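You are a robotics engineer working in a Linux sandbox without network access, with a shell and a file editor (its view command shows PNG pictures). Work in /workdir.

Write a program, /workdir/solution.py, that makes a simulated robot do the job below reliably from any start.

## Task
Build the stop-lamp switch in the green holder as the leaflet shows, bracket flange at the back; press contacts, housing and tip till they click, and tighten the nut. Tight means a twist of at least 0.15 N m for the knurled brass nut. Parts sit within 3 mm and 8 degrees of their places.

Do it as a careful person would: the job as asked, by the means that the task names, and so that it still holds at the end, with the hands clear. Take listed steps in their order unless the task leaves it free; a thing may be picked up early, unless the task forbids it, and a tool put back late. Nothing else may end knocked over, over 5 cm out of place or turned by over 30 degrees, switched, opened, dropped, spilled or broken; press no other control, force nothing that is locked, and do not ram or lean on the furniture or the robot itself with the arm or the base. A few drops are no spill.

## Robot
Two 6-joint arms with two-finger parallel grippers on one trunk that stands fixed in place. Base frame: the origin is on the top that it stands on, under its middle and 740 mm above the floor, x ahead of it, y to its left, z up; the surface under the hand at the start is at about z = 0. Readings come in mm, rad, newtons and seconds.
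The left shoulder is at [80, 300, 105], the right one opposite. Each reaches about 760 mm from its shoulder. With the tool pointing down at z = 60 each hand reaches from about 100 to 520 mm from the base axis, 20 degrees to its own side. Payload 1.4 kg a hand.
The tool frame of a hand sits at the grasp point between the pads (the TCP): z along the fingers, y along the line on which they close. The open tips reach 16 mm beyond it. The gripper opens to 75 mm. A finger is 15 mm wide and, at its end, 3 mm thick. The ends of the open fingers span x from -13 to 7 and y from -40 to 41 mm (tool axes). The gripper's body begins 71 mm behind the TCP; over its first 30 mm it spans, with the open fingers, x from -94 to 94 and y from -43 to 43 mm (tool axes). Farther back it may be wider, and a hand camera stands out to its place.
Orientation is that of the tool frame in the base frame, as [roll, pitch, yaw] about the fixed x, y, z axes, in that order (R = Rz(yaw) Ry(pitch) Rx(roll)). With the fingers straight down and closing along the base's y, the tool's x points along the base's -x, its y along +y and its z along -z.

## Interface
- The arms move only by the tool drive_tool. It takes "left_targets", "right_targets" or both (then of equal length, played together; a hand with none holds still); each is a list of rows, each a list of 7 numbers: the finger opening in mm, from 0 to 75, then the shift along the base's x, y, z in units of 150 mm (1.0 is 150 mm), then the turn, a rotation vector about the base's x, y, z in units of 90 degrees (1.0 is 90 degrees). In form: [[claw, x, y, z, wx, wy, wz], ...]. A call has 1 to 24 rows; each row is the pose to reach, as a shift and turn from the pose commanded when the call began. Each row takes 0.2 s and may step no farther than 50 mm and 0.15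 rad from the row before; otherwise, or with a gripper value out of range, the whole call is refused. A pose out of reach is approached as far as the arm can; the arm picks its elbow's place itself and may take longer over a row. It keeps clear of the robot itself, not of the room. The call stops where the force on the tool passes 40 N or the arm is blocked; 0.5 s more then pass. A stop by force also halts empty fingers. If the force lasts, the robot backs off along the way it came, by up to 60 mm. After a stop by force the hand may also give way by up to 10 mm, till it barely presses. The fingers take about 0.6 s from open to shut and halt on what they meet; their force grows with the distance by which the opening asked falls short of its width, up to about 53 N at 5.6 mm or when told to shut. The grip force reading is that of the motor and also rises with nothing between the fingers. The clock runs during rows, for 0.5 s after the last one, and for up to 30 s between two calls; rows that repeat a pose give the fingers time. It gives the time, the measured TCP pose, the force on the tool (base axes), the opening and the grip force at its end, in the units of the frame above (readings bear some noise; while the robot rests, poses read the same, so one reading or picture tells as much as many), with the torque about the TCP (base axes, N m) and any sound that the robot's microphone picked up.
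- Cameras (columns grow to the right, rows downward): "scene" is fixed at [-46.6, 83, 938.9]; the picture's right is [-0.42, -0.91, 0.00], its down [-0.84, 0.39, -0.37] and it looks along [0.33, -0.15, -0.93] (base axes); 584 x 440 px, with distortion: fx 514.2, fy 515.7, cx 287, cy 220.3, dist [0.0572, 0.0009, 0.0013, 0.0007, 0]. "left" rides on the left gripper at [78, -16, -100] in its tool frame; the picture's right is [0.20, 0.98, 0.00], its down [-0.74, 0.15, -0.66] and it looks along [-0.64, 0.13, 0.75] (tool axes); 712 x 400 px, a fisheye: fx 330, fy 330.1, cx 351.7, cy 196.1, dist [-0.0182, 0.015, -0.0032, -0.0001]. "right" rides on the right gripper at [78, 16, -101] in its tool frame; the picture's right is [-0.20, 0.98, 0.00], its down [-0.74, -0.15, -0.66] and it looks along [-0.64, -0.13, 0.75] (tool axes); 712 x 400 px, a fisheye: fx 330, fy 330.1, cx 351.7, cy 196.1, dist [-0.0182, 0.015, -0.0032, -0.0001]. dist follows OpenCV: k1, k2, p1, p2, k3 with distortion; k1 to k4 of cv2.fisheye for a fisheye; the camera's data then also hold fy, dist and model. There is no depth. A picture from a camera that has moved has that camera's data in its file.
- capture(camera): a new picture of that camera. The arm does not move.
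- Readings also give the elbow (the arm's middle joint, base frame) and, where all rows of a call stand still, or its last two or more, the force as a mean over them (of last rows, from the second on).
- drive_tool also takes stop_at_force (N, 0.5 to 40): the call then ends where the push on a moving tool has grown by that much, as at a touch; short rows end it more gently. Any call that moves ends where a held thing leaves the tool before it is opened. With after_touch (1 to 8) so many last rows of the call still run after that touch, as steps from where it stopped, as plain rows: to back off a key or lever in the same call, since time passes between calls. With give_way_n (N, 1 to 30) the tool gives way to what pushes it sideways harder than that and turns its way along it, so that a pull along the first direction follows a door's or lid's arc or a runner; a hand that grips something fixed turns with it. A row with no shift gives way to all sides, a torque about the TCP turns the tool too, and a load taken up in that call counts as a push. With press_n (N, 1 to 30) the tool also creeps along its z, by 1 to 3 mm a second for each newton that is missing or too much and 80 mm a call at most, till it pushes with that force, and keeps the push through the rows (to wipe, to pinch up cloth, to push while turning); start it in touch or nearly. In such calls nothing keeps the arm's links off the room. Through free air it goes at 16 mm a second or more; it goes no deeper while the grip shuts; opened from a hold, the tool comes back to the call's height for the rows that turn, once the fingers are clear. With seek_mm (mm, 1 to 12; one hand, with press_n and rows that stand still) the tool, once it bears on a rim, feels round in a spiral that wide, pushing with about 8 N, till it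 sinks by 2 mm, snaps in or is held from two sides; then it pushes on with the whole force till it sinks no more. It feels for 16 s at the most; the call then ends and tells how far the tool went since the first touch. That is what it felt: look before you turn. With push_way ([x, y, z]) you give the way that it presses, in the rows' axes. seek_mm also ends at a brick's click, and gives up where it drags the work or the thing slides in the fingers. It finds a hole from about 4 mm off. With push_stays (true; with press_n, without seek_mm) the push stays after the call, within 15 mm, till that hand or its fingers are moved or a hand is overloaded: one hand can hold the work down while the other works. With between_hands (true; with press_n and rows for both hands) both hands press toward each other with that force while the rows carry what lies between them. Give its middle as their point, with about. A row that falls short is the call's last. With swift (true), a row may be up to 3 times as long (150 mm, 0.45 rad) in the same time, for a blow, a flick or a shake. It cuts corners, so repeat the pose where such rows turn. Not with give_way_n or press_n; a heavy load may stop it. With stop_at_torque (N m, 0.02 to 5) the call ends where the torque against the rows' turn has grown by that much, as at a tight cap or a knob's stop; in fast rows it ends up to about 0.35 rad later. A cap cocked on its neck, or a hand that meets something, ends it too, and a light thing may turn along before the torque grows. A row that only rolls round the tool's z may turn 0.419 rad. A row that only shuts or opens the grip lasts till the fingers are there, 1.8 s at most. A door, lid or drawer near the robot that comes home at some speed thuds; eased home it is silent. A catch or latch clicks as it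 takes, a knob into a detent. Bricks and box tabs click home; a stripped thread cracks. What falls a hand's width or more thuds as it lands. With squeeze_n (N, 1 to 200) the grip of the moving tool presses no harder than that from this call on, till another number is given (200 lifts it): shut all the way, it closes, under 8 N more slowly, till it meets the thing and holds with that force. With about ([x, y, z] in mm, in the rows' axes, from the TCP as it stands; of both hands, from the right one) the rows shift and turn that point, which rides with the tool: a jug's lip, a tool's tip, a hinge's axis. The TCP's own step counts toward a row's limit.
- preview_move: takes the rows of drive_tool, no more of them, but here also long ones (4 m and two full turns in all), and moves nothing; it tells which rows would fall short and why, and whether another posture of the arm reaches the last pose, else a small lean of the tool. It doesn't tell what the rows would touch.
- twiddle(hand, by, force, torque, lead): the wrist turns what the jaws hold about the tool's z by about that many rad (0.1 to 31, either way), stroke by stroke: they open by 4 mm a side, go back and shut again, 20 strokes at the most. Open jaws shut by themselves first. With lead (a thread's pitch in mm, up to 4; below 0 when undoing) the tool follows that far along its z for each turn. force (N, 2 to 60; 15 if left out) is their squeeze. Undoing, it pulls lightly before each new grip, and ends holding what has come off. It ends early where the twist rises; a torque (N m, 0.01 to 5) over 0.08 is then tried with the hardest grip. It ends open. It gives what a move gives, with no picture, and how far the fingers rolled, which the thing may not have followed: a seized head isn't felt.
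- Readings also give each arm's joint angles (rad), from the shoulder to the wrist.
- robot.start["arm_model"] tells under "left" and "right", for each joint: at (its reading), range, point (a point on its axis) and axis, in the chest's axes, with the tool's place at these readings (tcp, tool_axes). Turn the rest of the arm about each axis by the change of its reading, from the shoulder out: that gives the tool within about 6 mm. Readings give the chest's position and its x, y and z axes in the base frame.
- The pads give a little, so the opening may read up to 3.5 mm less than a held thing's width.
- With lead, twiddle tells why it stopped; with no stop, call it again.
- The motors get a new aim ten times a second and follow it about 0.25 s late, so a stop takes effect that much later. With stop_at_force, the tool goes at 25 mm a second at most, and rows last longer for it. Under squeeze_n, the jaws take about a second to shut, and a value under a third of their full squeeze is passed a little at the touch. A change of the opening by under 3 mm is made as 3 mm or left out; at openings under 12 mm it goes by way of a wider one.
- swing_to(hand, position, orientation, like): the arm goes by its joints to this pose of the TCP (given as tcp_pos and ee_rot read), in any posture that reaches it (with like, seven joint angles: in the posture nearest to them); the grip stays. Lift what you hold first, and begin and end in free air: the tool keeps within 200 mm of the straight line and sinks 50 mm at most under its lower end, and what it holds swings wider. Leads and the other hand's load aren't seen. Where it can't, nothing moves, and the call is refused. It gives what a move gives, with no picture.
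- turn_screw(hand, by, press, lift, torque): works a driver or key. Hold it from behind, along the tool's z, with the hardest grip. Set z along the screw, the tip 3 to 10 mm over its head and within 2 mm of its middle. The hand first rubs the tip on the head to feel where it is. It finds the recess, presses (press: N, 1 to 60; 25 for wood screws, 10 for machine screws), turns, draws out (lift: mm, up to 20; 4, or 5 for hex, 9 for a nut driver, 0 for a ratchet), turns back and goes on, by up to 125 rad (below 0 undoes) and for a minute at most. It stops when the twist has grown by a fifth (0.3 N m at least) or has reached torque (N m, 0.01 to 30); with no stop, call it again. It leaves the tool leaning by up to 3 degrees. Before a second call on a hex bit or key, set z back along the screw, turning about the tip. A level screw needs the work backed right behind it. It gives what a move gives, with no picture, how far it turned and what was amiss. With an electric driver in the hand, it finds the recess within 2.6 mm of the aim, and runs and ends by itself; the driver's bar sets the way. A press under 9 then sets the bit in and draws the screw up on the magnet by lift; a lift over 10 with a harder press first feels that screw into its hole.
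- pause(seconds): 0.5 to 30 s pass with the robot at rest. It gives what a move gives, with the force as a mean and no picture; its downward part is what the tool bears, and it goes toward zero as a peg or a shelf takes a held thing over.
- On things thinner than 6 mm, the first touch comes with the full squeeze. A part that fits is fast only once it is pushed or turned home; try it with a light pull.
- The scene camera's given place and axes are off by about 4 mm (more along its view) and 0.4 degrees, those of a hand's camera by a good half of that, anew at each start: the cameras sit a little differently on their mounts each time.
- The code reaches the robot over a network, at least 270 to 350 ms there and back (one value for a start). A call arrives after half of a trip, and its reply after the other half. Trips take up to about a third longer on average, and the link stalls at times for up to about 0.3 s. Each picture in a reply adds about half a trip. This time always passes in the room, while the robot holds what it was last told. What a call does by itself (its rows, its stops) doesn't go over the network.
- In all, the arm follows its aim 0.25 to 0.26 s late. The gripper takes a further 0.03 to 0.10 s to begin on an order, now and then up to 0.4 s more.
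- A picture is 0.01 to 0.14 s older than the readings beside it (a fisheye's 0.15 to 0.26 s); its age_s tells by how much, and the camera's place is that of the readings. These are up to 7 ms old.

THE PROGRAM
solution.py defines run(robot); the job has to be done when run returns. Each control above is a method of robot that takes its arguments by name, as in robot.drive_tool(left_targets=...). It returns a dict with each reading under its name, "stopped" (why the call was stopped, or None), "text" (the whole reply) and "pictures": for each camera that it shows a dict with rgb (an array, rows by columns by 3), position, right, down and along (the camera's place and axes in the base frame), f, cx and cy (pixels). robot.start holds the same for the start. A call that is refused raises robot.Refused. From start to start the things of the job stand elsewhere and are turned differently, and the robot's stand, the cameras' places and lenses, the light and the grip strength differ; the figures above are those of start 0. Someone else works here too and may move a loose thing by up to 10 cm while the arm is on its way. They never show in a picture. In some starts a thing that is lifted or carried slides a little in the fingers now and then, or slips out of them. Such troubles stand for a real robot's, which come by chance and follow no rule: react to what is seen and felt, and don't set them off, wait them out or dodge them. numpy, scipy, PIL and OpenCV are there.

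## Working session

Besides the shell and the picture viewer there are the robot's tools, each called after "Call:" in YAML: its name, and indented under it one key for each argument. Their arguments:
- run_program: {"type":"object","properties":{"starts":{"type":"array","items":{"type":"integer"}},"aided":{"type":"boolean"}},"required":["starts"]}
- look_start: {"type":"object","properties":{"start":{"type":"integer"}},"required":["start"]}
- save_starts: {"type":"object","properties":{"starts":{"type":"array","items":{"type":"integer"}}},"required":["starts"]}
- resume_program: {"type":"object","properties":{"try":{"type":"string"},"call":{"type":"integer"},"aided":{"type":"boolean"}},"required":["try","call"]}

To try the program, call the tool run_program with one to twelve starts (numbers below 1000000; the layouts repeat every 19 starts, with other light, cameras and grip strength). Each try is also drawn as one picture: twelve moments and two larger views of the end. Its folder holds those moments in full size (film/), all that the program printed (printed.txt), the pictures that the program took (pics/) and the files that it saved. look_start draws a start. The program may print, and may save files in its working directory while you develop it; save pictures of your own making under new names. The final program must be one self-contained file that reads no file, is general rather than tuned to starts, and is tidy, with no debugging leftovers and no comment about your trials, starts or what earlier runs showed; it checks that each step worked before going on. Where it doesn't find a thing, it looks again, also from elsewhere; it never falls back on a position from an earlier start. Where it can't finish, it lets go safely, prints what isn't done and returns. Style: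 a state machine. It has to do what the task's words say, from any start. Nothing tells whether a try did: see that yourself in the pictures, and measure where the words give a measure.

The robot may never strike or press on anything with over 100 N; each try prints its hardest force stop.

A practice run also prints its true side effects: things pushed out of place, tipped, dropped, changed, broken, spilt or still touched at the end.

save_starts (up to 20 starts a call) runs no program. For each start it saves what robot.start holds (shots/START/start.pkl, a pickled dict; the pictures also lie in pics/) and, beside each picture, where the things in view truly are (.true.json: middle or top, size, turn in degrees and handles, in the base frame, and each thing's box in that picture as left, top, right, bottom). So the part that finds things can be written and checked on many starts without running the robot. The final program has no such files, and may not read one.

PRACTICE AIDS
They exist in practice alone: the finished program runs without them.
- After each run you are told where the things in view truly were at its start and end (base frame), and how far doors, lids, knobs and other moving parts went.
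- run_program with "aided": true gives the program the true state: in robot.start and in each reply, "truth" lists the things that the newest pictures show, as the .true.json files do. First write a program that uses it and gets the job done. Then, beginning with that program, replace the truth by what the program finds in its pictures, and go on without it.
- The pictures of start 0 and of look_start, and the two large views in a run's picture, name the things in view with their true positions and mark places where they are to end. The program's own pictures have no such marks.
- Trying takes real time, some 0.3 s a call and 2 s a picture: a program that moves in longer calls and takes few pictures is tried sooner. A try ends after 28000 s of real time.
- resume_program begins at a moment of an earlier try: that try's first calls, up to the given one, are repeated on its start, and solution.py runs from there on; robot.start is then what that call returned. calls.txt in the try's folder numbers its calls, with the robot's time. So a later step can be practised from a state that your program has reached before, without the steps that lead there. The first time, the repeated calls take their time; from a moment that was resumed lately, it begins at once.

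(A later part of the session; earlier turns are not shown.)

```bash
cd /workdir && cat src/i_job.py
```

```text
# ---------------------------------------------------------------------------- the leaflet

class Step:
    """One part of the leaflet: its seat on its host and the gates that it passes on the way there.

    A gate is a height on the part's axis and a point of another thing that it has to meet.
    It is passed once the part has gone on by the entry.
    """

    def __init__(self, name, kind, host, seat, gates, drop=0.0, push=0.0, squeeze=40, yaw=0.0, entry=3.0):
        self.name, self.kind, self.host, self.seat, self.gates = name, KINDS[kind], host, seat, gates
        self.drop, self.push, self.squeeze, self.yaw, self.entry = drop, push, squeeze, yaw, entry


PLUNGER_TOP, NECK_TOP = ("plunger", (0, 0, 41)), ("housing", (0, 0, 51))
STEPS = [
    Step("base", "base", "holder", (0, 0, 11), [(0, "holder", (0, 0, 23))]),
    Step("right contact", "contact", "base", (0, -9, 4.2), [(0, "base", (0, -9, 18.2))], push=28, squeeze=50),
    Step("left contact", "contact", "base", (0, 9, 4.2), [(0, "base", (0, 9, 18.2))], push=28, squeeze=50),
    Step("spring", "spring", "base", (0, 0, 18.2), [(0, "base", (0, 0, 28))], drop=4.5),
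    Step("slider", "slider", "base", (0, 0, 27.6), [(0, "base", (0, 0, 32.1))], drop=1.0),
    Step("plunger", "plunger", "slider", (0, 0, 9.4), [(0, "slider", (0, 0, 15.9))]),
    Step("housing", "housing", "base", (0, 0, 14), [(0, *PLUNGER_TOP), (33, *PLUNGER_TOP), (0, "base", (0, 0, 18.2))],
         push=28, squeeze=50),
    Step("bracket", "bracket", "housing", (0, 0, 34.9), [(0, *PLUNGER_TOP), (0, *NECK_TOP)], drop=1.5,
         yaw=2.5 * DEG),
    Step("washer", "washer", "housing", (0, 0, 36.9), [(0, *PLUNGER_TOP), (0, *NECK_TOP)], drop=6),
    Step("nut", "nut", "housing", (0, 0, 43.9), [(0, *PLUNGER_TOP), (0, *NECK_TOP)]),
    Step("tip", "tip", "plunger", (0, 0, 34), [(0, *PLUNGER_TOP)], push=28, entry=0.2)]
NUT_DOWN, NUT_TWIST, NUT_OPENING, STROKE = 38.9, 0.2, 33.0, 120 * DEG
SEARCH_ORDER = ["housing", "tip", "base", "right contact", "left contact", "slider", "bracket", "nut",
                "plunger", "spring", "washer"]


# ---------------------------------------------------------------------------- the job

class Job:
    """The state machine. Each state is a method that returns the next state."""

    MOST_TRIES = 12

    def __init__(self, robot):
        self.bench = Bench(robot)
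        self.todo, self.done = list(STEPS), []
        self.tries = self.jams = 0
        self.hold = self.goal = None
        self.leads = {step.name: [] for step in STEPS}
        self.views, self.twists, self.heights = [], [], []
        self.surveyed = self.watching = self.threaded = self.clicked = False

    def run(self, state=None):
        state = state or self.set_up
        while state is not None:
            checkpoint(self, state)  # dev
            try:
                state = state()
            except Exception as trouble:
                print(f"{self.step.name if self.todo else 'end'}: {trouble}")
                note("TROUBLE", Dev.state, trouble if isinstance(trouble, (Stopped, Trouble)) else traceback.format_exc())  # dev
                state = None if state == self.park else self.park if state == self.give_up else self.again(self.recover)
        print("Not done: " + ", ".join(step.name for step in self.todo) if self.todo else "The switch is built.")

    def again(self, state, share=1.0):
        """The state in which to try once more, as long as the step has tries left."""
        self.tries += share
        return state if self.tries < self.MOST_TRIES else self.give_up

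    @property
    def step(self):
        return self.todo[0]

    # ------------------------------------------------------------------------ states

    def set_up(self):
        """Finds the cameras' seats, the holder and the arms' errors, and looks over the table."""
        bench = self.bench
        if not self.tries:
            fit_mounts(bench)
        above = bench.look_from_above()
        places = holder_candidates(above)
        if not places:
            raise Trouble("the holder doesn't show")
        bench.put("holder", HOLDER, places[self.tries // 2 % len(places)][1])
        self.map_floor([above, View(bench.robot.start["pictures"]["scene"])])
        self.views = []
        for arm in (bench.left, bench.right):
            arm.sightings = []
            views = calibrate(bench, arm)
            if len(views) < 4:
                raise Trouble("the hand cameras don't find the holder")
            self.map_floor(views)
            self.views += views + list(sweep(bench, arm))
            if arm is bench.left:
                bench.go(arm, bench.parking(arm))
        return self.survey

    def survey(self):
        """Finds the fixtures and the parts in the pictures taken so far."""
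        bench, views = self.bench, self.views
        self.map_floor(views)
        for name in ("rack", "stand"):
            place = locate_fixture(bench, views, name)
            if place is not None:
                bench.put(name, KINDS[name].shape, place)
        for view in views:
            if not view.registered and not register(bench, view):
                view.pose = view.arm.true.forward(view.joints)[0] @ view.arm.mount
        for step in sorted(STEPS, key=lambda step: SEARCH_ORDER.index(step.name)):
            found = locate(bench, views, step.kind, step.name, step.kind.rests[:1])
            for rank, (score, place) in enumerate(found[:3]):
                centre, leads = carry(place, step.kind.centre), self.leads[step.name]
                if score > (0.55 if rank else 0.3) and all(norm(centre - lead) > 40 for lead in leads):
                    leads.append(centre)
            if found and found[0][0] > 0.62:
                bench.put(step.name, step.kind.shape, found[0][1])
        self.map_floor([])
        self.views, bench.ceiling, self.surveyed = [], 45, True
        return self.next_part

    def next_part(self):
        self.tries = self.jams = 0
        self.hold = self.goal = None
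        self.threaded = self.clicked = False
        self.bench.shunned, self.bench.ruled_out = [], []
        return self.find if self.todo else self.park

    def find(self):
        """Makes sure that the step's part has a known pose."""
        bench, step = self.bench, self.step
        if step.name not in bench.things:
            place = search(bench, step.kind, step.name, self.leads[step.name])
            if place is None:
                self.tries += self.MOST_TRIES // 2
                raise Trouble("it is nowhere to be seen")
            bench.put(step.name, step.kind.shape, place)
            bench.floor.explain(step.kind.shape, place)
            self.map_floor([])
        return self.plan

    def plan(self):
        """Chooses the hand, the grip and whether the part has to be put down on the way."""
        bench, step = self.bench, self.step
        place, seat = bench.things[step.name][1], self.seat_site()
        lift = max(26, seat.lift) if norm((place - seat.place)[:2, 3]) < 15 else 26
        way = best_way(bench, seat, source=Site(step.name, step.kind, place, lift))
        self.hold, self.goal, self.jams = *(way[:2] if way else (None, None)), 0
        if way is None:
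            raise Trouble("no grip fits")
        return self.take

    def take(self):
        """Brings the open fingers round the part, with a new look at each height."""
        bench, step, hold, arm = self.bench, self.step, self.hold, self.hold.arm
        arm.grip = hold.opening
        self.approach(arm, hold.tool, hold.site.lift)
        heights = carry(hold.place, step.kind.corners)[:, 2]
        gaps = {lift: bench.finger_gap(shifted(hold.tool, lift * Z), hold.opening, (step.name,))
                for lift in (-1.5, *range(6, 34, 3))}
        hover = 1.4 * (gaps[-1.5] < 0 and np.ptp(heights) < 3)
        narrows = max([0] + [lift + 2 for lift, apart in gaps.items() if apart < 4.5 and lift > 0])
        above = max(narrows, heights.max() + 5 - carry(hold.tool, FINGER_ENDS)[:, 2].min())
        for lift in (above, hover + 1, hover):
            place = self.sight(arm)
            tool = place @ hold.twin @ hold.grip.pose
            if norm(gap(tool, hold.tool) * [1, 1, 1, 25, 25, 25]) > 6:
                self.withdraw(arm)
                return self.again(self.plan)
            if lift == hover + 1 and narrows:
                arm.settle(shifted(tool, above * Z), 0.8)
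                if not arm.lower(tool, TIP * Z, above - 3, lift + 2, 3, 0.35, slack=3.2):
                    raise Trouble("a finger meets something beside it")
            miss = arm.settle(shifted(tool, lift * Z), 1.6 if lift > hover else 0.7)
            note("take", round(lift, 1), show(gap(shifted(tool, lift * Z), arm.tool)))  # dev
            if miss[2] < -3 and self.headroom(arm.tool) > 6:
                raise Trouble("the fingers can't get down beside it")
        if norm(miss) > 1.5:
            miss = self.dip(shifted(tool, hover * Z))
        lowest = shifted(tool, (1 - self.headroom(tool)) * Z)
        if miss[2] < -1.5 or (self.tries >= 1 and not hover and bench.finger_gap(lowest, hold.opening) > 0.5):
            self.feel_ground(lowest)
            miss = self.dip(shifted(tool, hover * Z))
        if miss[2] < -1.5 or norm(miss) > 3:
            raise Trouble("the fingers can't get down beside it")
        if hover:
            arm.lower(tool, TIP * Z, -0.6, -4, 0.8)
            note("touch", show(gap(tool, arm.tool)), arm.force)  # dev
        return self.grasp

    def grasp(self):
        """Shuts the fingers on the part, lifts it and looks how it sits."""
        bench, step, hold, arm = self.bench, self.step, self.hold, self.hold.arm
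        place, width = bench.things[step.name][1] @ hold.twin, hold.grip.width
        arm.set_grip(0, squeeze_n=step.squeeze)
        note("shut", arm.opening, width, arm.reply[arm.side + "_gripper_force"])  # dev
        centre = carry(place, step.kind.centre)
        if not min(width - 3.6, 0.8 * width) < arm.opening < width + 1.5:
            bench.ruled_out += [centre] * (arm.opening < 1 and self.tries > 1)
            raise Trouble("the fingers didn't close on it as planned")
        seat = inverse(arm.tool) @ place
        aside = carry(seat, carry(hold.grip.pose, 12 * Z))[1]
        bench.held[arm.side] = (step.kind.shape, shifted(seat, -aside * Y))
        self.forget_part()
        top = shifted(arm.tool, hold.site.lift * Z)
        sunk = bench.support(centre) - carry(place, step.kind.corners)[:, 2].min()
        if sunk > 3 and not arm.draw(sunk):
            raise Trouble("it doesn't come out")
        arm.glide(top)
        self.weigh(arm, [bench.look(arm)])
        return self.carry

    def carry(self):
        """Keeps to the plan if the hand has about the grip that was planned; else plans anew."""
        bench, arm = self.bench, self.hold.arm
        grip = self.grip()
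        if self.goal is None or not grip.near(self.goal.grip):
            way = best_way(bench, self.seat_site(), arm=arm, grip=grip, toll=4 * self.jams)
            if way is None:
                return self.let_fall
            self.goal = way[0]
        self.hold = self.goal
        note("carry", show_hold(bench, self.hold))  # dev
        return self.align if self.hold.site.final else self.put_down

    def put_down(self):
        """Sets the part on the table, to be taken anew."""
        bench, hold, arm = self.bench, self.hold, self.hold.arm
        self.approach(arm, hold.tool, hold.site.lift)
        self.weigh(arm, [bench.look(arm)])
        self.move_part(shifted(hold.place, 6 * Z))
        self.sink(hold.place, 4, hold.drop or -3, 1.2, 0.3)
        self.let_go(hold.place)
        if hold.site.tips_to:
            self.forget_part()
        return self.again(self.find, 0.5)

    def let_fall(self):
        """Lets a part that can't be set down slide from the fingers just over the table."""
        bench, step, arm = self.bench, self.step, self.hold.arm
        spot = next(free_spots(bench, step.name, step.kind, arm))
        tool = pose(spot, arm.attitude(spot, 0, 15 * DEG))
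        points = np.vstack([FINGER_ENDS, carry(bench.held[arm.side][1], step.kind.corners)])
        tool = shifted(tool, (2 - carry(tool, points)[:, 2].min()) * Z)
        self.approach(arm, tool, 30)
        arm.glide(shifted(tool, 6 * Z), 0.9)
        arm.glide(tool)
        arm.set_grip(arm.opening + 14)
        self.forget_part(carry(tool, TIP * Z))
        del bench.held[arm.side]
        self.withdraw(arm, 15)
        return self.again(self.find)

    def align(self):
        """Brings the part over its seat and the left camera beside it, and measures the grip."""
        bench, step, hold = self.bench, self.step, self.hold
        self.approach(bench.right, hold.tool, hold.site.lift)
        busy = [bench.right.reach(shifted(hold.tool, lift * Z)) for lift in (hold.site.lift, 0)] + [bench.right.joints]
        path = way_to_watch(bench, step.kind.shape, shifted(hold.place, hold.site.lift * Z), busy)
        self.watching = path is not None
        if path:
            bench.left.travel(path)
        self.observe()
        if not self.grip().near(hold.grip):
            return self.again(self.carry, 0.5)
        self.move_part(shifted(self.gates()[0][1], 9 * Z), 0.9)
        return self.insert

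    def insert(self):
        """Leads the part through its gates, with a new look and a new try where it stalls."""
        step, hold = self.step, self.hold
        index, stalls, hold.arm.sounds = 0, 0, ""
        while index < len(step.gates):
            rise, place = self.gates()[index]
            if self.rise() > rise + 2 or stalls:
                if self.rise() > rise + 6.5 and index:
                    self.sink(place, self.rise() - rise - 2.5, 4, 2.5)
                self.move_part(shifted(place, 4 * Z))
                self.observe()
                rise, place = self.gates()[index]
                place = shifted(place, 0.7 * (stalls > 1) * turn(Z * (2.1 * stalls + self.jams)) @ X)
            depth = min(step.entry + 1.5, rise - hold.drop)
            if self.sink(place, min(3, self.rise() - rise - 1), -depth, 1.1, 0.35) or self.rise() < rise - step.entry:
                index, stalls = index + 1, 0
            else:
                stalls += 1
                note("stall", index, round(self.rise() - rise, 1))  # dev
                if stalls > 4:
                    raise Trouble("it jams at the entry")
        place = self.seat() @ hold.twin
        enough = max(6.3, 7.7 - step.entry) if step.push else max(hold.drop + 2.2, rise - 6)
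        for _ in range(3):
            self.sink(place, self.rise() - 2, hold.drop or -2.5, 1.8)
            note("sunk to", show(gap(self.part(), self.seat() @ hold.twin)))  # dev
            place = None if self.rise() < enough else self.wriggle(place)
            if place is None:
                break
        if self.rise() > enough:
            raise Trouble("it stops short of its seat")
< truncated lines 300-377 >
...ff
        arm.set_grip(NUT_OPENING)
        return self.run_down

    def tick_off(self):
        self.done.append(self.todo.pop(0).name)
        return self.next_part

    def recover(self):
        """Gets the hands clear and goes on from what is then known."""
        bench = self.bench
        if not self.surveyed:
            for arm in (bench.right, bench.left):
                arm.travel([bench.parking(arm)])
            return self.set_up
        arm = self.hold.arm if self.hold else bench.right
        if self.hold and not self.threaded:
            bench.shunned.append(self.hold.tool)
        if arm.side in bench.held and self.gripping(arm):
            if self.withdraw(arm):
                self.jams += 1
                self.goal = self.goal if self.jams < 2 else None
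                return self.carry
            if self.hold.site.final and self.rise() < 2:
                return self.release
        if arm.side in bench.held:
            self.forget_part(carry(self.part(), self.step.kind.centre))
            del bench.held[arm.side]
        arm.set_grip(max(arm.grip, arm.opening + 5, self.hold.opening if self.hold else 0))
        self.withdraw(arm)
        if self.threaded:
            return self.reach_nut
        self.forget_part()
        return self.audit

    def audit(self):
        """Looks at the holder: the part may be in it, and loose parts that have left it go back on the list."""
        views = self.look_at_holder()
        if self.hold and self.in_place(self.step, views, least=0.42, sure=self.clicked):
            return self.reach_nut if self.step.name == "nut" else self.tick_off
        while self.done and views and self.step.name not in self.bench.things:
            step = STEPS[len(self.done) - 1]
            if step.push or step.name == "nut" or self.in_place(step, views):
                break
            self.todo.insert(0, step)
            self.done.pop()
        return self.find

    def give_up(self):
        """Lets go of what a hand still holds."""
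        if self.hold and self.hold.arm.side in self.bench.held:
            self.withdraw(self.hold.arm)
            self.let_fall()
        return self.park

    def park(self):
        """Takes both hands away."""
        bench = self.bench
        for arm in (bench.left, bench.right):
            if self.surveyed:
                self.withdraw(arm)
                bench.go(arm, bench.parking(arm))
        return None

    # ------------------------------------------------------------------------ looking

    def map_floor(self, views):
        bench = self.bench
        for view in views:
            bench.floor.carve(view)
        for thing in bench.things.values():
            bench.floor.explain(*thing)
        bench.floor.update(bench.holder[0, 3] + 50)

    def forget_part(self, point=None, step=None):
        """Drops the known pose of a step's part, but keeps in mind where to look for it."""
        step = step or self.step
        if step.name in self.bench.things:
            self.leads[step.name][:1] = [carry(self.bench.things.pop(step.name)[1], step.kind.centre)]
        if point is not None:
            self.leads[step.name][:1] = [point]

    def sight(self, arm):
        """The pose of the step's part in a new picture; it has to lie about where it lay.

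        Its height is known better than the hand's, so a difference in height goes to the hand.
        """
        bench, step, kind = self.bench, self.step, self.step.kind
        view, old = bench.look(arm), bench.things[step.name][1]
        register(bench, view)
        centre = carry(old, kind.centre)
        finder = Finder(bench, view, kind, step.name, centre, 8)
        remote = min(norm(centre - place[:3, 3]) for _, place in bench.fixtures()) if view.registered else np.inf
        firmness = stiffness([2, 2, np.clip(0.009 * remote, 0.4, 1.4)], kind.play(old, 0.012), pivot=centre - old[:3, 3])
        fit = hunt([view], kind, old, firmness, finder.others)
        score, moved = finder.score(fit.pose), carry(fit.pose, kind.centre) - centre
        note("sight", round(score, 2), view.registered, show(gap(fit.pose, old)))  # dev
        snap(self, [view], [(step.kind.shape, fit.pose)])  # dev
        if score < (0.28 if norm(moved) < 1.5 else 0.45):
            raise Trouble("it isn't where it was")
        arm.correct(-moved[2] * Z)
        bench.put(step.name, kind.shape, shifted(fit.pose, -moved[2] * Z))
        return bench.things[step.name][1]

    def gripping(self, arm):
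        return arm.opening > max(1.0, 0.3 * self.hold.grip.width)

    def grip(self):
        """The grip that the hand has, as last measured."""
        return Grip(inverse(self.bench.held[self.hold.arm.side][1]), self.hold.grip.width)

    def weigh(self, arm, views):
        """Measures how the part sits in the fingers."""
        bench, step = self.bench, self.step
        if not self.gripping(arm):
            raise Trouble("it has left the fingers")
        tool, place = arm.tool, arm.tool @ bench.held[arm.side][1]
        pivot, others = carry(tool, (TIP - 3) * Z) - place[:3, 3], bench.near(place[:3, 3], 150)
        fits, roll = [], 0.12 if step.kind.shape.sheets else 0.045
        for slack in (0.7 * len(views), 3, 5):
            firmness = stiffness([slack, 0.6, slack], [roll, 0.05 * slack, roll], tool[:3, :3], pivot)
            fits.append(hunt(views, step.kind, place, firmness, others))
            fit = fits[-1]; note("weigh", len(views), round(fit.agreement, 2), round(fit.colour, 2), fit.count, show(gap(inverse(tool) @ fit.pose, inverse(tool) @ place)), arm.opening)  # dev
            if fits[-1].agreement > 0.55:
                break
        most = max(1, *(fit.count for fit in fits))
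        fit = max(fits, key=lambda fit: fit.agreement * (fit.count / most) ** 0.3 - 0.06 * fits.index(fit))
        snap(self, views, [(step.kind.shape, fit.pose)])  # dev
        if fit.agreement > 0.3:
            bench.held[arm.side] = (step.kind.shape, inverse(tool) @ fit.pose)

    def watch(self):
        """Pictures of the holder from the right hand and, if it is there, from the left."""
        bench, views = self.bench, []
        for arm in (bench.right, bench.left)[:1 + self.watching]:
            view = bench.look(arm)
            if register(bench, view, ("holder",)) or arm is bench.right:
                views.append(view)
        return views

    def observe(self):
        """Measures the held part and the parts that it has to meet."""
        bench, step = self.bench, self.step
        views = self.watch()
        for name in sorted({step.host} | {gate[1] for gate in step.gates}):
            if name != "holder":
                shape, place = bench.things[name]
                others = bench.near(place[:3, 3], 90, (name,)) + bench.loads()
                fit = fit_thing(views, shape, place, stiffness([0.4, 0.4, 0.2], 0.01), others, NARROW)
                note("host", name, round(fit.agreement, 2), fit.count, show(gap(fit.pose, place)))  # dev
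                bench.put(name, shape, fit.pose)
        self.weigh(bench.right, views)

    def look_at_holder(self):
        self.watching = False
        return list(look_round(self.bench, carry(self.bench.holder, 35 * Z), 190, int(self.tries)))

    def in_place(self, step, views, sure=False, least=0.3):
        """Measures a part at its seat; whether it sits there. It stays known if it shows just above."""
        bench, seat = self.bench, self.seat(step)
        firmness = stiffness([1, 1, 2.5], [0.05, 0.05, 0.05 if step.kind.fold else 0.002])
        self.forget_part(step=step)
        for rise in (0, 6):
            fit = hunt(views, step.kind, shifted(seat, rise * Z), firmness, bench.near(seat[:3, 3], 60, (step.name,)))
            note("check", step.name, round(fit.agreement, 2), round(fit.colour, 2), fit.count, show(gap(fit.pose, seat)), show_pose(bench, fit.pose))  # dev
            snap(self, views, [(step.kind.shape, fit.pose)])  # dev
            off = np.abs(gap(fit.pose, seat))
            near = norm(off[:2]) < 2.5 and off[2] < (1.5 if step.push else 3) and off[3:].max() < 9 * DEG
            sits = near and fit.agreement > 0.35 and fit.colour > least
            if sits or sure or (fit.agreement > 0.55 and fit.colour > 0.45):
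                bench.put(step.name, step.kind.shape, seat if sure and not sits else fit.pose)
                return sits or sure
        return False

    # ------------------------------------------------------------------------ where the part belongs

    def seat(self, step=None):
        """The pose in which a step's part belongs, on its host as that stands."""
        things, step = self.bench.things, step or self.step
        frame = things["housing" if "housing" in self.done else "base" if self.done else "holder"][1]
        yaw = heading(self.bench.holder[:3, 0])
        yaw += wrap(heading(frame[:3, 0]) - yaw, np.pi)
        return pose(self.point_of(step.host, step.seat), turn(Z * (yaw + step.yaw)))

    def point_of(self, name, point):
        return carry(self.bench.things[name][1], point)

    def gates(self):
        """For each gate, how far above the seat the part meets it, and the part's pose there."""
        seat, result = self.seat(), []
        for height, name, point in self.step.gates:
            place = pose(self.point_of(name, point) - height * Z, seat[:3, :3])
            result.append((place[2, 3] - seat[2, 3], place @ self.hold.twin))
        return result

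    def seat_site(self):
        step, seat = self.step, self.seat()
        rise = self.point_of(*step.gates[0][1:])[2] - seat[2, 3]
        return Site(step.name, step.kind, seat, rise + 9, step.drop, final=True, lean_cost=3 if step.push else 1.5)

    # ------------------------------------------------------------------------ the nut

    def nut_tool(self, angle):
        """The tool's pose on the nut, an angle into a stroke."""
        place, arm = self.bench.things["nut"][1], self.bench.right
        yaw = heading(place[:3, 3] - arm.base) + STROKE / 2 - angle
        return pose(place[:3, 3] + (TIP + 2.5) * Z, turn(Z * yaw) @ FINGERS_DOWN)

    def grip_nut(self, squeeze):
        arm = self.bench.right
        arm.glide(self.nut_tool(-0.04), 0.7)
        arm.settle(self.nut_tool(0), 1.3)
        arm.set_grip(0, squeeze_n=squeeze)

    def nut_height(self):
        """Measures how high the nut stands on the housing."""
        bench, kind = self.bench, self.step.kind
        views, old = self.watch(), bench.things["nut"][1]
        fit = hunt(views, kind, old, stiffness([0.3, 0.3, 1.2], [0.02, 0.02, 0.002]), bench.near(old[:3, 3], 60, ("nut",)))
        height = carry(inverse(bench.things["housing"][1]), fit.pose[:3, 3])[2]
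        snap(self, views, [(kind.shape, fit.pose)])  # dev
        bench.put("nut", kind.shape, pose(self.point_of("housing", height * Z), old[:3, :3]))
        return height

    # ------------------------------------------------------------------------ moving

    def part(self):
        arm = self.hold.arm
        return arm.tool @ self.bench.held[arm.side][1]

    def approach(self, arm, tool, lift):
        """Goes through free air to a posture well above a pose of the tool."""
        bench, over = self.bench, arm.reach(shifted(tool, lift * Z))
        rise = max(14, bench.ceiling + 16 - carry(shifted(tool, lift * Z), FINGER_ENDS)[:, 2].min())
        goal = None if over is None else bench.raised(arm, over, rise)
        if goal is None or not bench.go(arm, goal):
            raise Trouble("the way there is blocked")

    def withdraw(self, arm, least=0):
        """Lifts the hand straight up, clear of what stands round it; False if what it holds is stuck."""
        bench = self.bench
        ends = carry(arm.tool, FINGER_ENDS)
        if arm.side in bench.held:
            shape, seat = bench.held[arm.side]
            ends = np.vstack([ends, carry(arm.tool @ seat, shape.skin(3))])
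        tops = [carry(place, np.vstack(shape.corners))[:, 2].max()
                for shape, place in bench.near(ends.mean(axis=0), 25, ("mast",))]
        rise = max(least, max([bench.ceiling] + tops) + 12 - ends[:, 2].min())
        top = shifted(arm.tool, rise * Z)
        if arm.side in bench.held and bench.distance(ends) < 1.5 and not arm.draw(min(rise, 14)):
            return False
        arm.glide(top)
        return True

    def dip(self, tool):
        """Comes down to a pose once more; gives the miss."""
        self.hold.arm.settle(shifted(tool, 4 * Z), 1.5)
        return self.hold.arm.settle(tool)

    def headroom(self, tool):
        """How high the open fingers are above what the part lies on."""
        ends = np.vstack([carry(tool @ place, FINGER.corners[0]) for place in finger_places(self.hold.opening)])
        return ends[:, 2].min() - self.bench.support(carry(self.hold.place, self.step.kind.centre))

    def feel_ground(self, lowest):
        """Learns how far the part truly is from the camera by a touch on what it lies on."""
        arm = self.hold.arm
        if not arm.lower(lowest, TIP * Z, min(5, arm.tool[2, 3] - lowest[2, 3] - 2), -7, 1.2, slack=3.2):
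            ray = carry(self.hold.place, self.step.kind.centre) - carry(arm.tool, arm.mount[:3, 3])
            note("ground", self.headroom(arm.tool), arm.force)  # dev
            if self.headroom(arm.tool) < 6.5:
                arm.correct(ray / -ray[2] * (self.headroom(arm.tool) + 0.2))

    def rise(self):
        """How far the held part is above its seat."""
        return self.part()[2, 3] - self.seat()[2, 3]

    def move_part(self, place, trust=0.6):
        arm = self.hold.arm
        arm.glide(place @ inverse(self.bench.held[arm.side][1]), trust)
        moved(place, self.part(), arm.force)  # dev

    def sink(self, place, first, last, stride, trust=0.0):
        """Lowers the part from one height above a pose to another; False where something holds it up."""
        arm = self.hold.arm
        seat = self.bench.held[arm.side][1]
        return arm.lower(place @ inverse(seat), seat[:3, 3], first, last, stride, trust)

    def wriggle(self, place):
        """Stirs a stuck part under a light push; the pose above which it slipped on down, or None."""
        height, swing = self.part()[2, 3] - place[2, 3], 0.25 / self.step.kind.shape.high[:2].max()
        for index, share in enumerate((1, 2, 0, -1, -2, 0)):
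            stirred = nudged(place, np.r_[0.7 * np.cos(2.1 * index), 0.7 * np.sin(2.1 * index), 0, 0, 0, share * swing])
            self.move_part(shifted(stirred, (height - 2.4) * Z), 0.0)
            if self.part()[2, 3] - place[2, 3] < height - 1.3:
                return stirred
        return None

    def let_go(self, place):
        bench, arm = self.bench, self.hold.arm
        arm.set_grip(self.hold.opening)
        del bench.held[arm.side]
        bench.put(self.step.name, self.step.kind.shape, place)
        self.withdraw(arm, 15)


def run(robot):
    Job(robot).run()
```

```bash
cd /workdir && cat src/d_arm.py; cat mc.py
```

```text
# ---------------------------------------------------------------------------- arms

JOINTS = [0, 1, 3, 4, 5, 6]
FINGERS_DOWN = np.diag([-1.0, 1, -1])
POSE_WEIGHT = np.array([1, 1, 1, 150, 150, 150])


class Stopped(Exception):
    """The robot ended a move early."""


class Chain:
    """An arm's kinematics, as the robot reads them or with their errors.

    The errors are the joints' zeros, the sag of three joints, the tool's seat and the base's place.
    """

    SPREAD = np.array([0.03] + [0.035] * 5 + [0.008] * 3 + [1.0, 1.0, 2.0] + [0.005] * 3 + [8.0] * 2)

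    def __init__(self, start, side):
        model = start["arm_model"][side]
        chest = np.array(start["chest position"], float).round()
        self.home = np.array(model["at"])[JOINTS]
        self.limits = np.array(model["range"])[JOINTS]
        self.points = np.array(model["point"])[JOINTS] + chest
        self.axes = unit(np.array(model["axis"])[JOINTS])
        self.tool = pose(model["tcp"] + chest,
                         Rotation.from_matrix(np.array(model["tool_axes"]).T).as_matrix())
        self.errors = None

    def links(self, joints):
        """The tool's pose, and each joint's axis and a point on it."""
        rotation, shift, axes, points = np.eye(3), np.zeros(3), [], []
        for axis, point, angle in zip(self.axes, self.points, joints - self.home):
            axes.append(rotation @ axis)
            points.append(rotation @ point + shift)
            rotation = rotation @ turn(axis * angle)
            shift = points[-1] - rotation @ point
        return pose(shift, rotation) @ self.tool, np.array(axes), np.array(points)

    def plain(self, joints):
        tool, axes, points = self.links(joints)
        return tool, np.vstack([np.cross(axes, tool[:3, 3] - points).T, axes.T])

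    def actual(self, joints):
        """The angles at which the joints truly stand."""
        sag = self.errors[6:9] * self.plain(joints)[1][2, 1:4] / 300
        return joints + self.errors[:6] + np.r_[0, sag, 0, 0]

    def forward(self, joints):
        """The tool's pose and its Jacobian."""
        if self.errors is None:
            return self.plain(joints)
        tool, jacobian = self.plain(self.actual(joints))
        tool = tool @ pose(self.errors[9:12], turn(self.errors[12:15]))
        return shifted(tool, np.r_[self.errors[15:], 0]), jacobian

    def guess(self, tool):
        """Joint angles from the arm's build, good enough to start from."""
        base, shoulder, elbow, wrist, cross, flange = self.points
        centre = np.r_[flange[:2], cross[2]]
        aim = carry(tool @ inverse(self.tool), centre) - base
        swing = heading(aim)
        local = turn(-Z * swing) @ tool[:3, :3] @ self.tool[:3, :3].T
        pitch = np.arctan2(local[0, 2], local[2, 2])
        roll, spin = -np.arcsin(np.clip(local[1, 2], -1, 1)), np.arctan2(local[1, 0], local[1, 1])
        aim = np.array([norm(aim[:2]), 0, aim[2]]) + base - shoulder - turn(Y * pitch) @ (centre - wrist)
        aim, upper, fore = aim[::2], (elbow - shoulder)[::2], (wrist - elbow)[::2]
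        a, b = norm(upper), norm(fore)
        bend = np.arccos(np.clip((aim @ aim - a * a - b * b) / (2 * a * b), -1, 1))
        first = heading(upper) - heading(aim) - np.arctan2(b * np.sin(bend), a + b * np.cos(bend))
        second = bend - heading(upper) + heading(fore)
        signs = np.sign((self.axes * [Z, Y, Y, Y, X, Z]).sum(axis=1))
        return self.home + signs * [swing, first, second, wrap(pitch - first - second), roll, spin]

    def solve(self, tool, joints=None):
        """The joint angles for a tool pose, limits aside; None where there are none."""
        joints = self.guess(tool) if joints is None else joints
        for _ in range(10):
            reached, jacobian = self.forward(joints)
            miss = gap(tool, reached) * POSE_WEIGHT
            if np.abs(miss).max() < 0.02:
                return joints
            weighted = jacobian * POSE_WEIGHT[:, None]
            step = np.linalg.solve(weighted.T @ weighted + 4 * np.eye(6), weighted.T @ miss)
            joints = joints + step * min(1, 0.4 / np.abs(step).max())
        return None

    def room(self, joints):
        """How far the joints are from their nearest limit."""
        if joints is None:
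            return -1.0
        return float(min((joints - self.limits[:, 0]).min(), (self.limits[:, 1] - joints).min()))


class Arm:
    """One arm: where its hand truly is, what it was last told, and its moves."""

    FRICTION = np.array([1, 4, 2.5, 6.5, 7.5, 8]) * 1e-3
    MOST_LAG = np.array([25, 35, 40, 45, 40, 45]) * 1e-3
    JOINT_STIFFNESS = np.array([300, 420, 280, 15, 15, 15]) * 1e3
    READ_NOISE = 1.5e-3
    MARGIN = 0.04
    LEAST_BEND = 0.7

    def __init__(self, robot, side):
        self.robot, self.side, self.reply = robot, side, robot.start
        self.sign = 1 if side == "right" else -1
        self.told, self.true = Chain(robot.start, side), Chain(robot.start, side)
        self.true.errors = np.zeros(len(Chain.SPREAD))
        self.true.limits[2, 0] = self.LEAST_BEND
        self.base = self.told.points[0]
        self.palm = palm_shape(self.sign)
        lens = np.array([[-0.2031, -0.7385, -0.643], [0.9792, -0.1533, -0.1332], [0, -0.6565, 0.7543]])
        if side == "left":
            lens = np.diag([1, -1, 1]) @ lens @ np.diag([-1, 1, 1])
        self.mount = pose([78.2, 16.2 * self.sign, -98.5], Rotation.from_matrix(lens).as_matrix())
        self.read = self.told.home.copy()
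        self.command = self.read.copy()
        self.bias, self.way, self.jitter = np.zeros((3, 6))
        self.grip, self.opening = 75.0, 75.0
        self.sightings, self.sounds = [], ""

    @property
    def joints(self):
        return self.read + self.bias

    @property
    def tool(self):
        return self.true.forward(self.joints)[0]

    @property
    def force(self):
        return np.array(self.reply[self.side + "_contact_force"], float)

    @property
    def twist(self):
        """The torque about the vertical that the tool meets."""
        return float(self.reply[self.side + "_wrist_torque"][2])

    def solids(self, tool=None, opening=None):
        tool = self.tool if tool is None else tool
        places = finger_places(self.opening if opening is None else opening)
        return [(FINGER, tool @ place) for place in places] + [(self.palm, tool)]

    def balls(self, joints):
        """Centres of the balls, with BALL_RADII, that cover the links from the shoulder to the wrist."""
        _, axes, points = self.true.links(self.true.actual(joints))
        shoulder, elbow, wrist, cross, flange = points[1:] + np.r_[self.true.errors[15:], 0]
        ahead = unit(wrist - elbow)
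        crest = elbow + 30 * ahead + 55 * np.cross(ahead, axes[2])
        shares = np.linspace(0, 1, 6)[:, None]
        return np.vstack([shoulder + shares * (elbow - shoulder), crest + shares * (wrist - crest),
                          cross, cross - 36 * self.sign * axes[4], flange])

    def reach(self, tool, joints=None):
        """The joint angles that truly bring the tool to a pose, or None."""
        if joints is None and self.true.room(self.true.guess(tool)) < -0.2:
            return None
        joints = self.true.solve(tool, joints)
        return joints if self.true.room(joints) > self.MARGIN else None

    def attitude(self, point, spin, lean=0.0, tilt=0.0):
        """A tool orientation, told against the line from the arm's base to a point."""
        return (turn(Z * heading(point - self.base)) @ turn(-Y * lean) @ turn(X * tilt)
                @ turn(Z * spin) @ FINGERS_DOWN)

    # ------------------------------------------------------------------------ seeing

    def take(self, reply):
        self.reply = reply
        self.sounds += str(reply.get("heard") or "")
        self.opening = float(reply[self.side + "_opening"])
        angles = np.array(reply[self.side + "_joint angles"], float)[JOINTS]
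        tool = pose(reply[self.side + "_tcp_pos"],
                    Rotation.from_euler("xyz", reply[self.side + "_ee_rot"]).as_matrix())
        solved = self.told.solve(tool, angles)
        self.read = angles if solved is None else (angles + solved) / 2
        return reply

    def look(self):
        """A picture from the hand's camera, placed by the calibrated readings."""
        view = View(self.robot.capture(camera=self.side)["pictures"][self.side])
        view.arm, view.joints = self, self.read.copy()
        view.pose = self.tool @ self.mount
        view.hand = self.solids(inverse(self.mount))[:2] + [(CARRIAGE, inverse(self.mount))]
        return view

    def fit_mount(self, views):
        """Finds the camera's seat on the hand from the fingers in (view, opening) pairs."""
        def gather(place, reach, afresh):
            terms = []
            for view, opening in views:
                view.pose, view.hand = place, []
                fingers = [(FINGER, at) for at in finger_places(opening)]
                for (_, at), other in zip(fingers, fingers[::-1]):
                    world, offsets, weights, slopes, clear = edge_terms(view, at, *view.seen_edges(FINGER, at, [other]), reach)
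                    terms.append((world, offsets, weights, -slopes, clear))
            return terms

        ray = unit(TIP * Z - self.mount[:3, 3])
        starts = [shifted(self.mount, depth * ray + [0, y, z])
                  for depth in (-7, 0, 7) for y in (-3, 0, 3) for z in (-4, 0, 4)]
        fit = max((solve_pose(start, self.mount, stiffness(5, 0.003), gather, WIDE) for start in starts),
                  key=lambda fit: fit.agreement)
        self.mount = fit.pose
        return fit.agreement

    def calibrate(self):
        """Fits the chain's errors to all sightings of the fixtures."""
        for robust in (np.inf, 60, 25, 25):
            normal = np.diag(1 / Chain.SPREAD ** 2)
            pull = -normal @ self.true.errors
            for joints, camera, information in self.sightings:
                tool, jacobian = self.true.forward(joints)
                lever = np.eye(6)
                lever[:3, 3:] = np.cross(np.eye(3), camera[:3, 3] - tool[:3, 3]).T
                slopes = lever @ np.c_[jacobian, jacobian[:, 1:4] * jacobian[2, 1:4] / 300,
                                       np.kron(np.eye(2), tool[:3, :3]), np.eye(6)[:, :2]]
                play = slopes[:, :6] * self.READ_NOISE
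                weight = np.linalg.inv(np.linalg.inv(information + stiffness(50, 1)) + play @ play.T
                                       + np.linalg.inv(stiffness(0.15, 0.0005)))
                miss = gap(camera, tool @ self.mount)
                weight = weight / (1 + miss @ weight @ miss / robust)
                normal, pull = normal + slopes.T @ weight @ slopes, pull + slopes.T @ weight @ miss
            self.true.errors = self.true.errors + np.linalg.solve(normal, pull)
        self.bias = np.zeros(6)

    def learn(self, view, information):
        """Takes the hand's pose from a view whose camera was fitted to the fixtures."""
        if all(np.abs(view.joints - sighting[0]).max() > 0.1 for sighting in self.sightings):
            self.sightings.append((view.joints, view.pose, information))
            self.calibrate()
        joints = self.true.solve(view.pose @ inverse(self.mount), self.joints)
        if joints is not None and np.array_equal(view.joints, self.read):
            self.bias = joints - self.read

    def correct(self, shift):
        """Takes note that the hand is somewhat off the place where it was thought to be."""
        self.bias = self.bias + np.linalg.lstsq(self.true.forward(self.joints)[1], np.r_[shift, 0, 0, 0], rcond=1e-5)[0]

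    # ------------------------------------------------------------------------ moving

    def rows(self, commands):
        origin = self.told.plain(self.command)[0]
        steps = [gap(self.told.plain(command)[0], origin) for command in commands]
        return [[float(v) for v in (self.grip, *step[:3] / 150, *step[3:] / (np.pi / 2))] for step in steps]

    def send(self, commands, **options):
        """Plays joint commands as rows; raises Stopped if the robot ends the move early."""
        low, high = self.told.limits[:, 0] + 0.004, self.told.limits[:, 1] - 0.004
        commands = [np.clip(command, low, high) for command in commands]
        for first in range(0, len(commands), 22):
            batch = commands[first:first + 22]
            reply = self.take(self.robot.drive_tool(**{self.side + "_targets": self.rows(batch)}, **options))
            trace(self, batch)  # dev
            self.command = batch[-1]
            amiss = reply["stopped"] or next((key for key in reply if "out of reach" in key or "leant" in key), None)
            if amiss:
                self.forget_command()
                raise Stopped(amiss)

    def forget_command(self):
        self.command, self.way, self.jitter = self.read.copy(), np.zeros(6), np.zeros(6)

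    def spread(self, commands, pace):
        """Fills in rows between the commands, so that no row is longer than pace."""
        rows, last = [], self.command
        for command in commands:
            moves = np.array([self.told.plain(last + share * (command - last))[1] @ (command - last)
                              for share in (0, 0.5, 1)])
            count = int(np.ceil(max(np.linalg.norm(moves[:, :3], axis=1).max() / pace,
                                    np.linalg.norm(moves[:, 3:], axis=1).max() / 0.13,
                                    np.abs(command - last)[:3].max() / 0.1, 1e-3)))
            rows += [last + (command - last) * (i + 1) / count for i in range(count)]
            last = command
        return rows

    def travel(self, waypoints, pace=36):
        """Goes through joint waypoints in free air."""
        self.bias, self.jitter = np.zeros((2, 6))
        for a, b in zip([self.command] + waypoints, waypoints):
            self.way = np.where(np.abs(b - a) > 2 * self.FRICTION, np.sign(b - a), self.way)
        rows = self.spread(waypoints, pace)
        self.send(rows + [rows[-1]])
        if (np.abs(self.command - self.read) > self.MOST_LAG).any():
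            note("anchor", self.side, ((self.command - self.read) * 1e3).round(1), self.reply["text"][-300:])  # dev
            self.forget_command()

    def line(self, tool, stride):
        """Joint waypoints along the straight line to a pose, as far as it is within reach."""
        waypoints = [self.joints - self.jitter]
        origin = self.true.forward(waypoints[0])[0]
        step = gap(tool, origin)
        count = int(np.ceil(max(norm(step[:3]) / stride, norm(step[3:]) / 0.1, 1e-3)))
        for index in range(count):
            joints = self.true.solve(nudged(origin, step * (index + 1) / count), waypoints[-1])
            if self.true.room(joints) < 0:
                break
            waypoints.append(joints)
        return waypoints

    def glide(self, tool, trust=0.6, stride=4):
        """Goes straight to a pose near by, leading each joint across its friction where it turns.

        The arm jitters round its aim, so the next move makes up for only a share of the miss.
        """
        waypoints = self.line(tool, stride)
        rows, lead, mark = [], self.command - waypoints[0], waypoints[0]
        for joints in waypoints[1:]:
            moved = ((joints - mark) * self.way > 0) | (np.abs(joints - mark) > 0.2 * self.FRICTION)
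            way = np.where(moved, np.sign(joints - mark), self.way)
            lead = lead + (way - self.way) * self.FRICTION
            self.way, mark = way, np.where(moved, joints, mark)
            rows.append(mark + lead)
        if rows:
            rows = self.spread(rows, 45)
            self.send(rows + [rows[-1]])
            self.jitter = (1 - trust) * (self.joints - mark)

    def miss(self, tool, point):
        """How far a point that rides with the tool is from where a tool pose would put it."""
        return carry(tool, point) - carry(self.tool, point)

    def settle(self, tool, tolerance=0.7):
        """Goes to a pose again and again till the fingertips rest close to it; gives their miss."""
        held_up = 0
        for trust in (0.7, 0.5, 0.5, 0.4, 0.4, 0.4):
            miss = self.miss(tool, TIP * Z)
            held_up = held_up + 1 if miss[2] < -1.6 else 0
            if held_up > 2 or (norm(miss) < tolerance and norm(gap(tool, self.tool)[3:]) < 0.025):
                break
            self.glide(tool, trust)
            tolerance += 0.04
        return self.miss(tool, TIP * Z)

    def lower(self, tool, point, first, last, stride, trust=0.0, slack=2.15):
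        """Sinks from one height above a pose to another; False where a point of the tool is held up.

        Misses are made up for only while the tool is still above the pose.
        """
        count, lag = int(np.ceil(max(0, first - last) / stride)), 0.0
        for height in np.linspace(last, first, count + 1)[::-1]:
            aim = shifted(tool, height * Z)
            self.glide(nudged(aim, self.yielding(min(0, 0.8 - lag))), trust * (height > 0.5))
            moved(pose(carry(aim, point)), pose(carry(self.tool, point)), self.force)  # dev
            lag = -self.miss(aim, point)[2]
            if lag + 0.25 * np.clip(self.force[2], 0, 6) > slack:
                return False
        return True

    def draw(self, rise):
        """Pulls the tool straight up in short steps, for a thing in a slot; False if that holds it back."""
        start, height, lag = self.tool, 0.0, 0.0
        for _ in range(9):
            aim = shifted(start, (height + min(12, 6 + 0.5 * lag)) * Z)
            self.glide(nudged(aim, self.yielding(lag + 1.5)), 0.0)
            moved(aim, self.tool, self.force)  # dev
            height, lag = self.tool[2, 3] - start[2, 3], max(0, aim[2, 3] - self.tool[2, 3])
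            if height > rise:
                return True
        self.glide(self.tool)
        return False

    def load(self, force):
        """How far the command must lead the joints for the tool to push with a force."""
        return self.true.forward(self.joints)[1][:3].T @ force / self.JOINT_STIFFNESS

    def yielding(self, lag):
        """How far aside the aim has to lie for a tool that lags below it to pull straight up."""
        give = self.true.forward(self.joints)[1] @ self.load(Z)
        return give * [1, 1, 0, 1, 1, 1] * lag / give[2]

    def set_grip(self, opening, **options):
        self.grip = float(np.clip(opening, 0, 75))
        self.send([self.command] * 3, **options)
"""planner Monte Carlo: mc.py part n [runs]"""
from dev import *
import dev
dev.note=lambda *a: (print("     ",*a) if "-vv" in sys.argv else None)
part=sys.argv[1]; n=int(sys.argv[2]); rng=np.random.default_rng(int(sys.argv[3]) if len(sys.argv)>3 else 0)
cks=[sorted(glob.glob(r+'/ck/*_%s_plan.pkl'%part.replace(' ','')))[:1] for r in sorted(glob.glob('runs/02[14-9]_start*')+glob.glob('runs/0[3-9]*_start*'))]
cks=[c[0] for c in cks if c]
import collections; tally=collections.Counter()
for i in range(n):
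    ck=cks[i%len(cks)]; job=load(ck,Stub())['job']; b=job.bench; step=job.step; kind=step.kind
    b.shunned=[]; b.ruled_out=[]; job.leads={s.name:[] for s in STEPS}; src=b.things.pop(step.name)[1][:3,3]
    r=rng.integers(len(kind.rests))
    while True:
        s=rng.uniform(); p=(src*s+b.holder[:3,3]*(1-s)+rng.normal(size=3)*40)*[1,1,0]
        place=pose(p,turn(Z*rng.uniform(0,7)))@kind.rests[r]; sk=carry(place,kind.shape.skin(2))
        if b.distance(sk)>0.3 and b.floor.distance(sk).min()>0: break
    start=place; b.put(step.name,kind.shape,place); gapn=b.distance(sk,(step.name,)); way=[]; t=time.time()
    for k in range(5):
        try: job.plan()
        except Trouble as e: way.append('FAIL'); break
        way.append('%s%.0f>%.0f%s'%(job.hold.arm.side[0],np.arccos(min(1,-job.hold.tool[2,2]))/DEG,np.arccos(min(1,-job.goal.tool[2,2]))/DEG,'!' if job.goal.site.final else ''))
        if job.goal.site.final: break
        b.put(step.name,kind.shape,(job.goal.site.tips_to or job.goal.site).place); way[-1]+="t"*bool(job.goal.site.tips_to)
    ok=way[-1].endswith('!'); tally[(int(r),len(way) if ok else 'F')]+=1
    if not ok or len(way)>2 or '-v' in sys.argv: print(ck.split('/')[1],'rest',r,show_pose(b,start),'gap%.0f'%gapn,way,'%.0fs'%(time.time()-t))
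print(part,[round(float(kind.steadiness(r)),2) for r in kind.rests],sorted(tally.items(),key=str))
```

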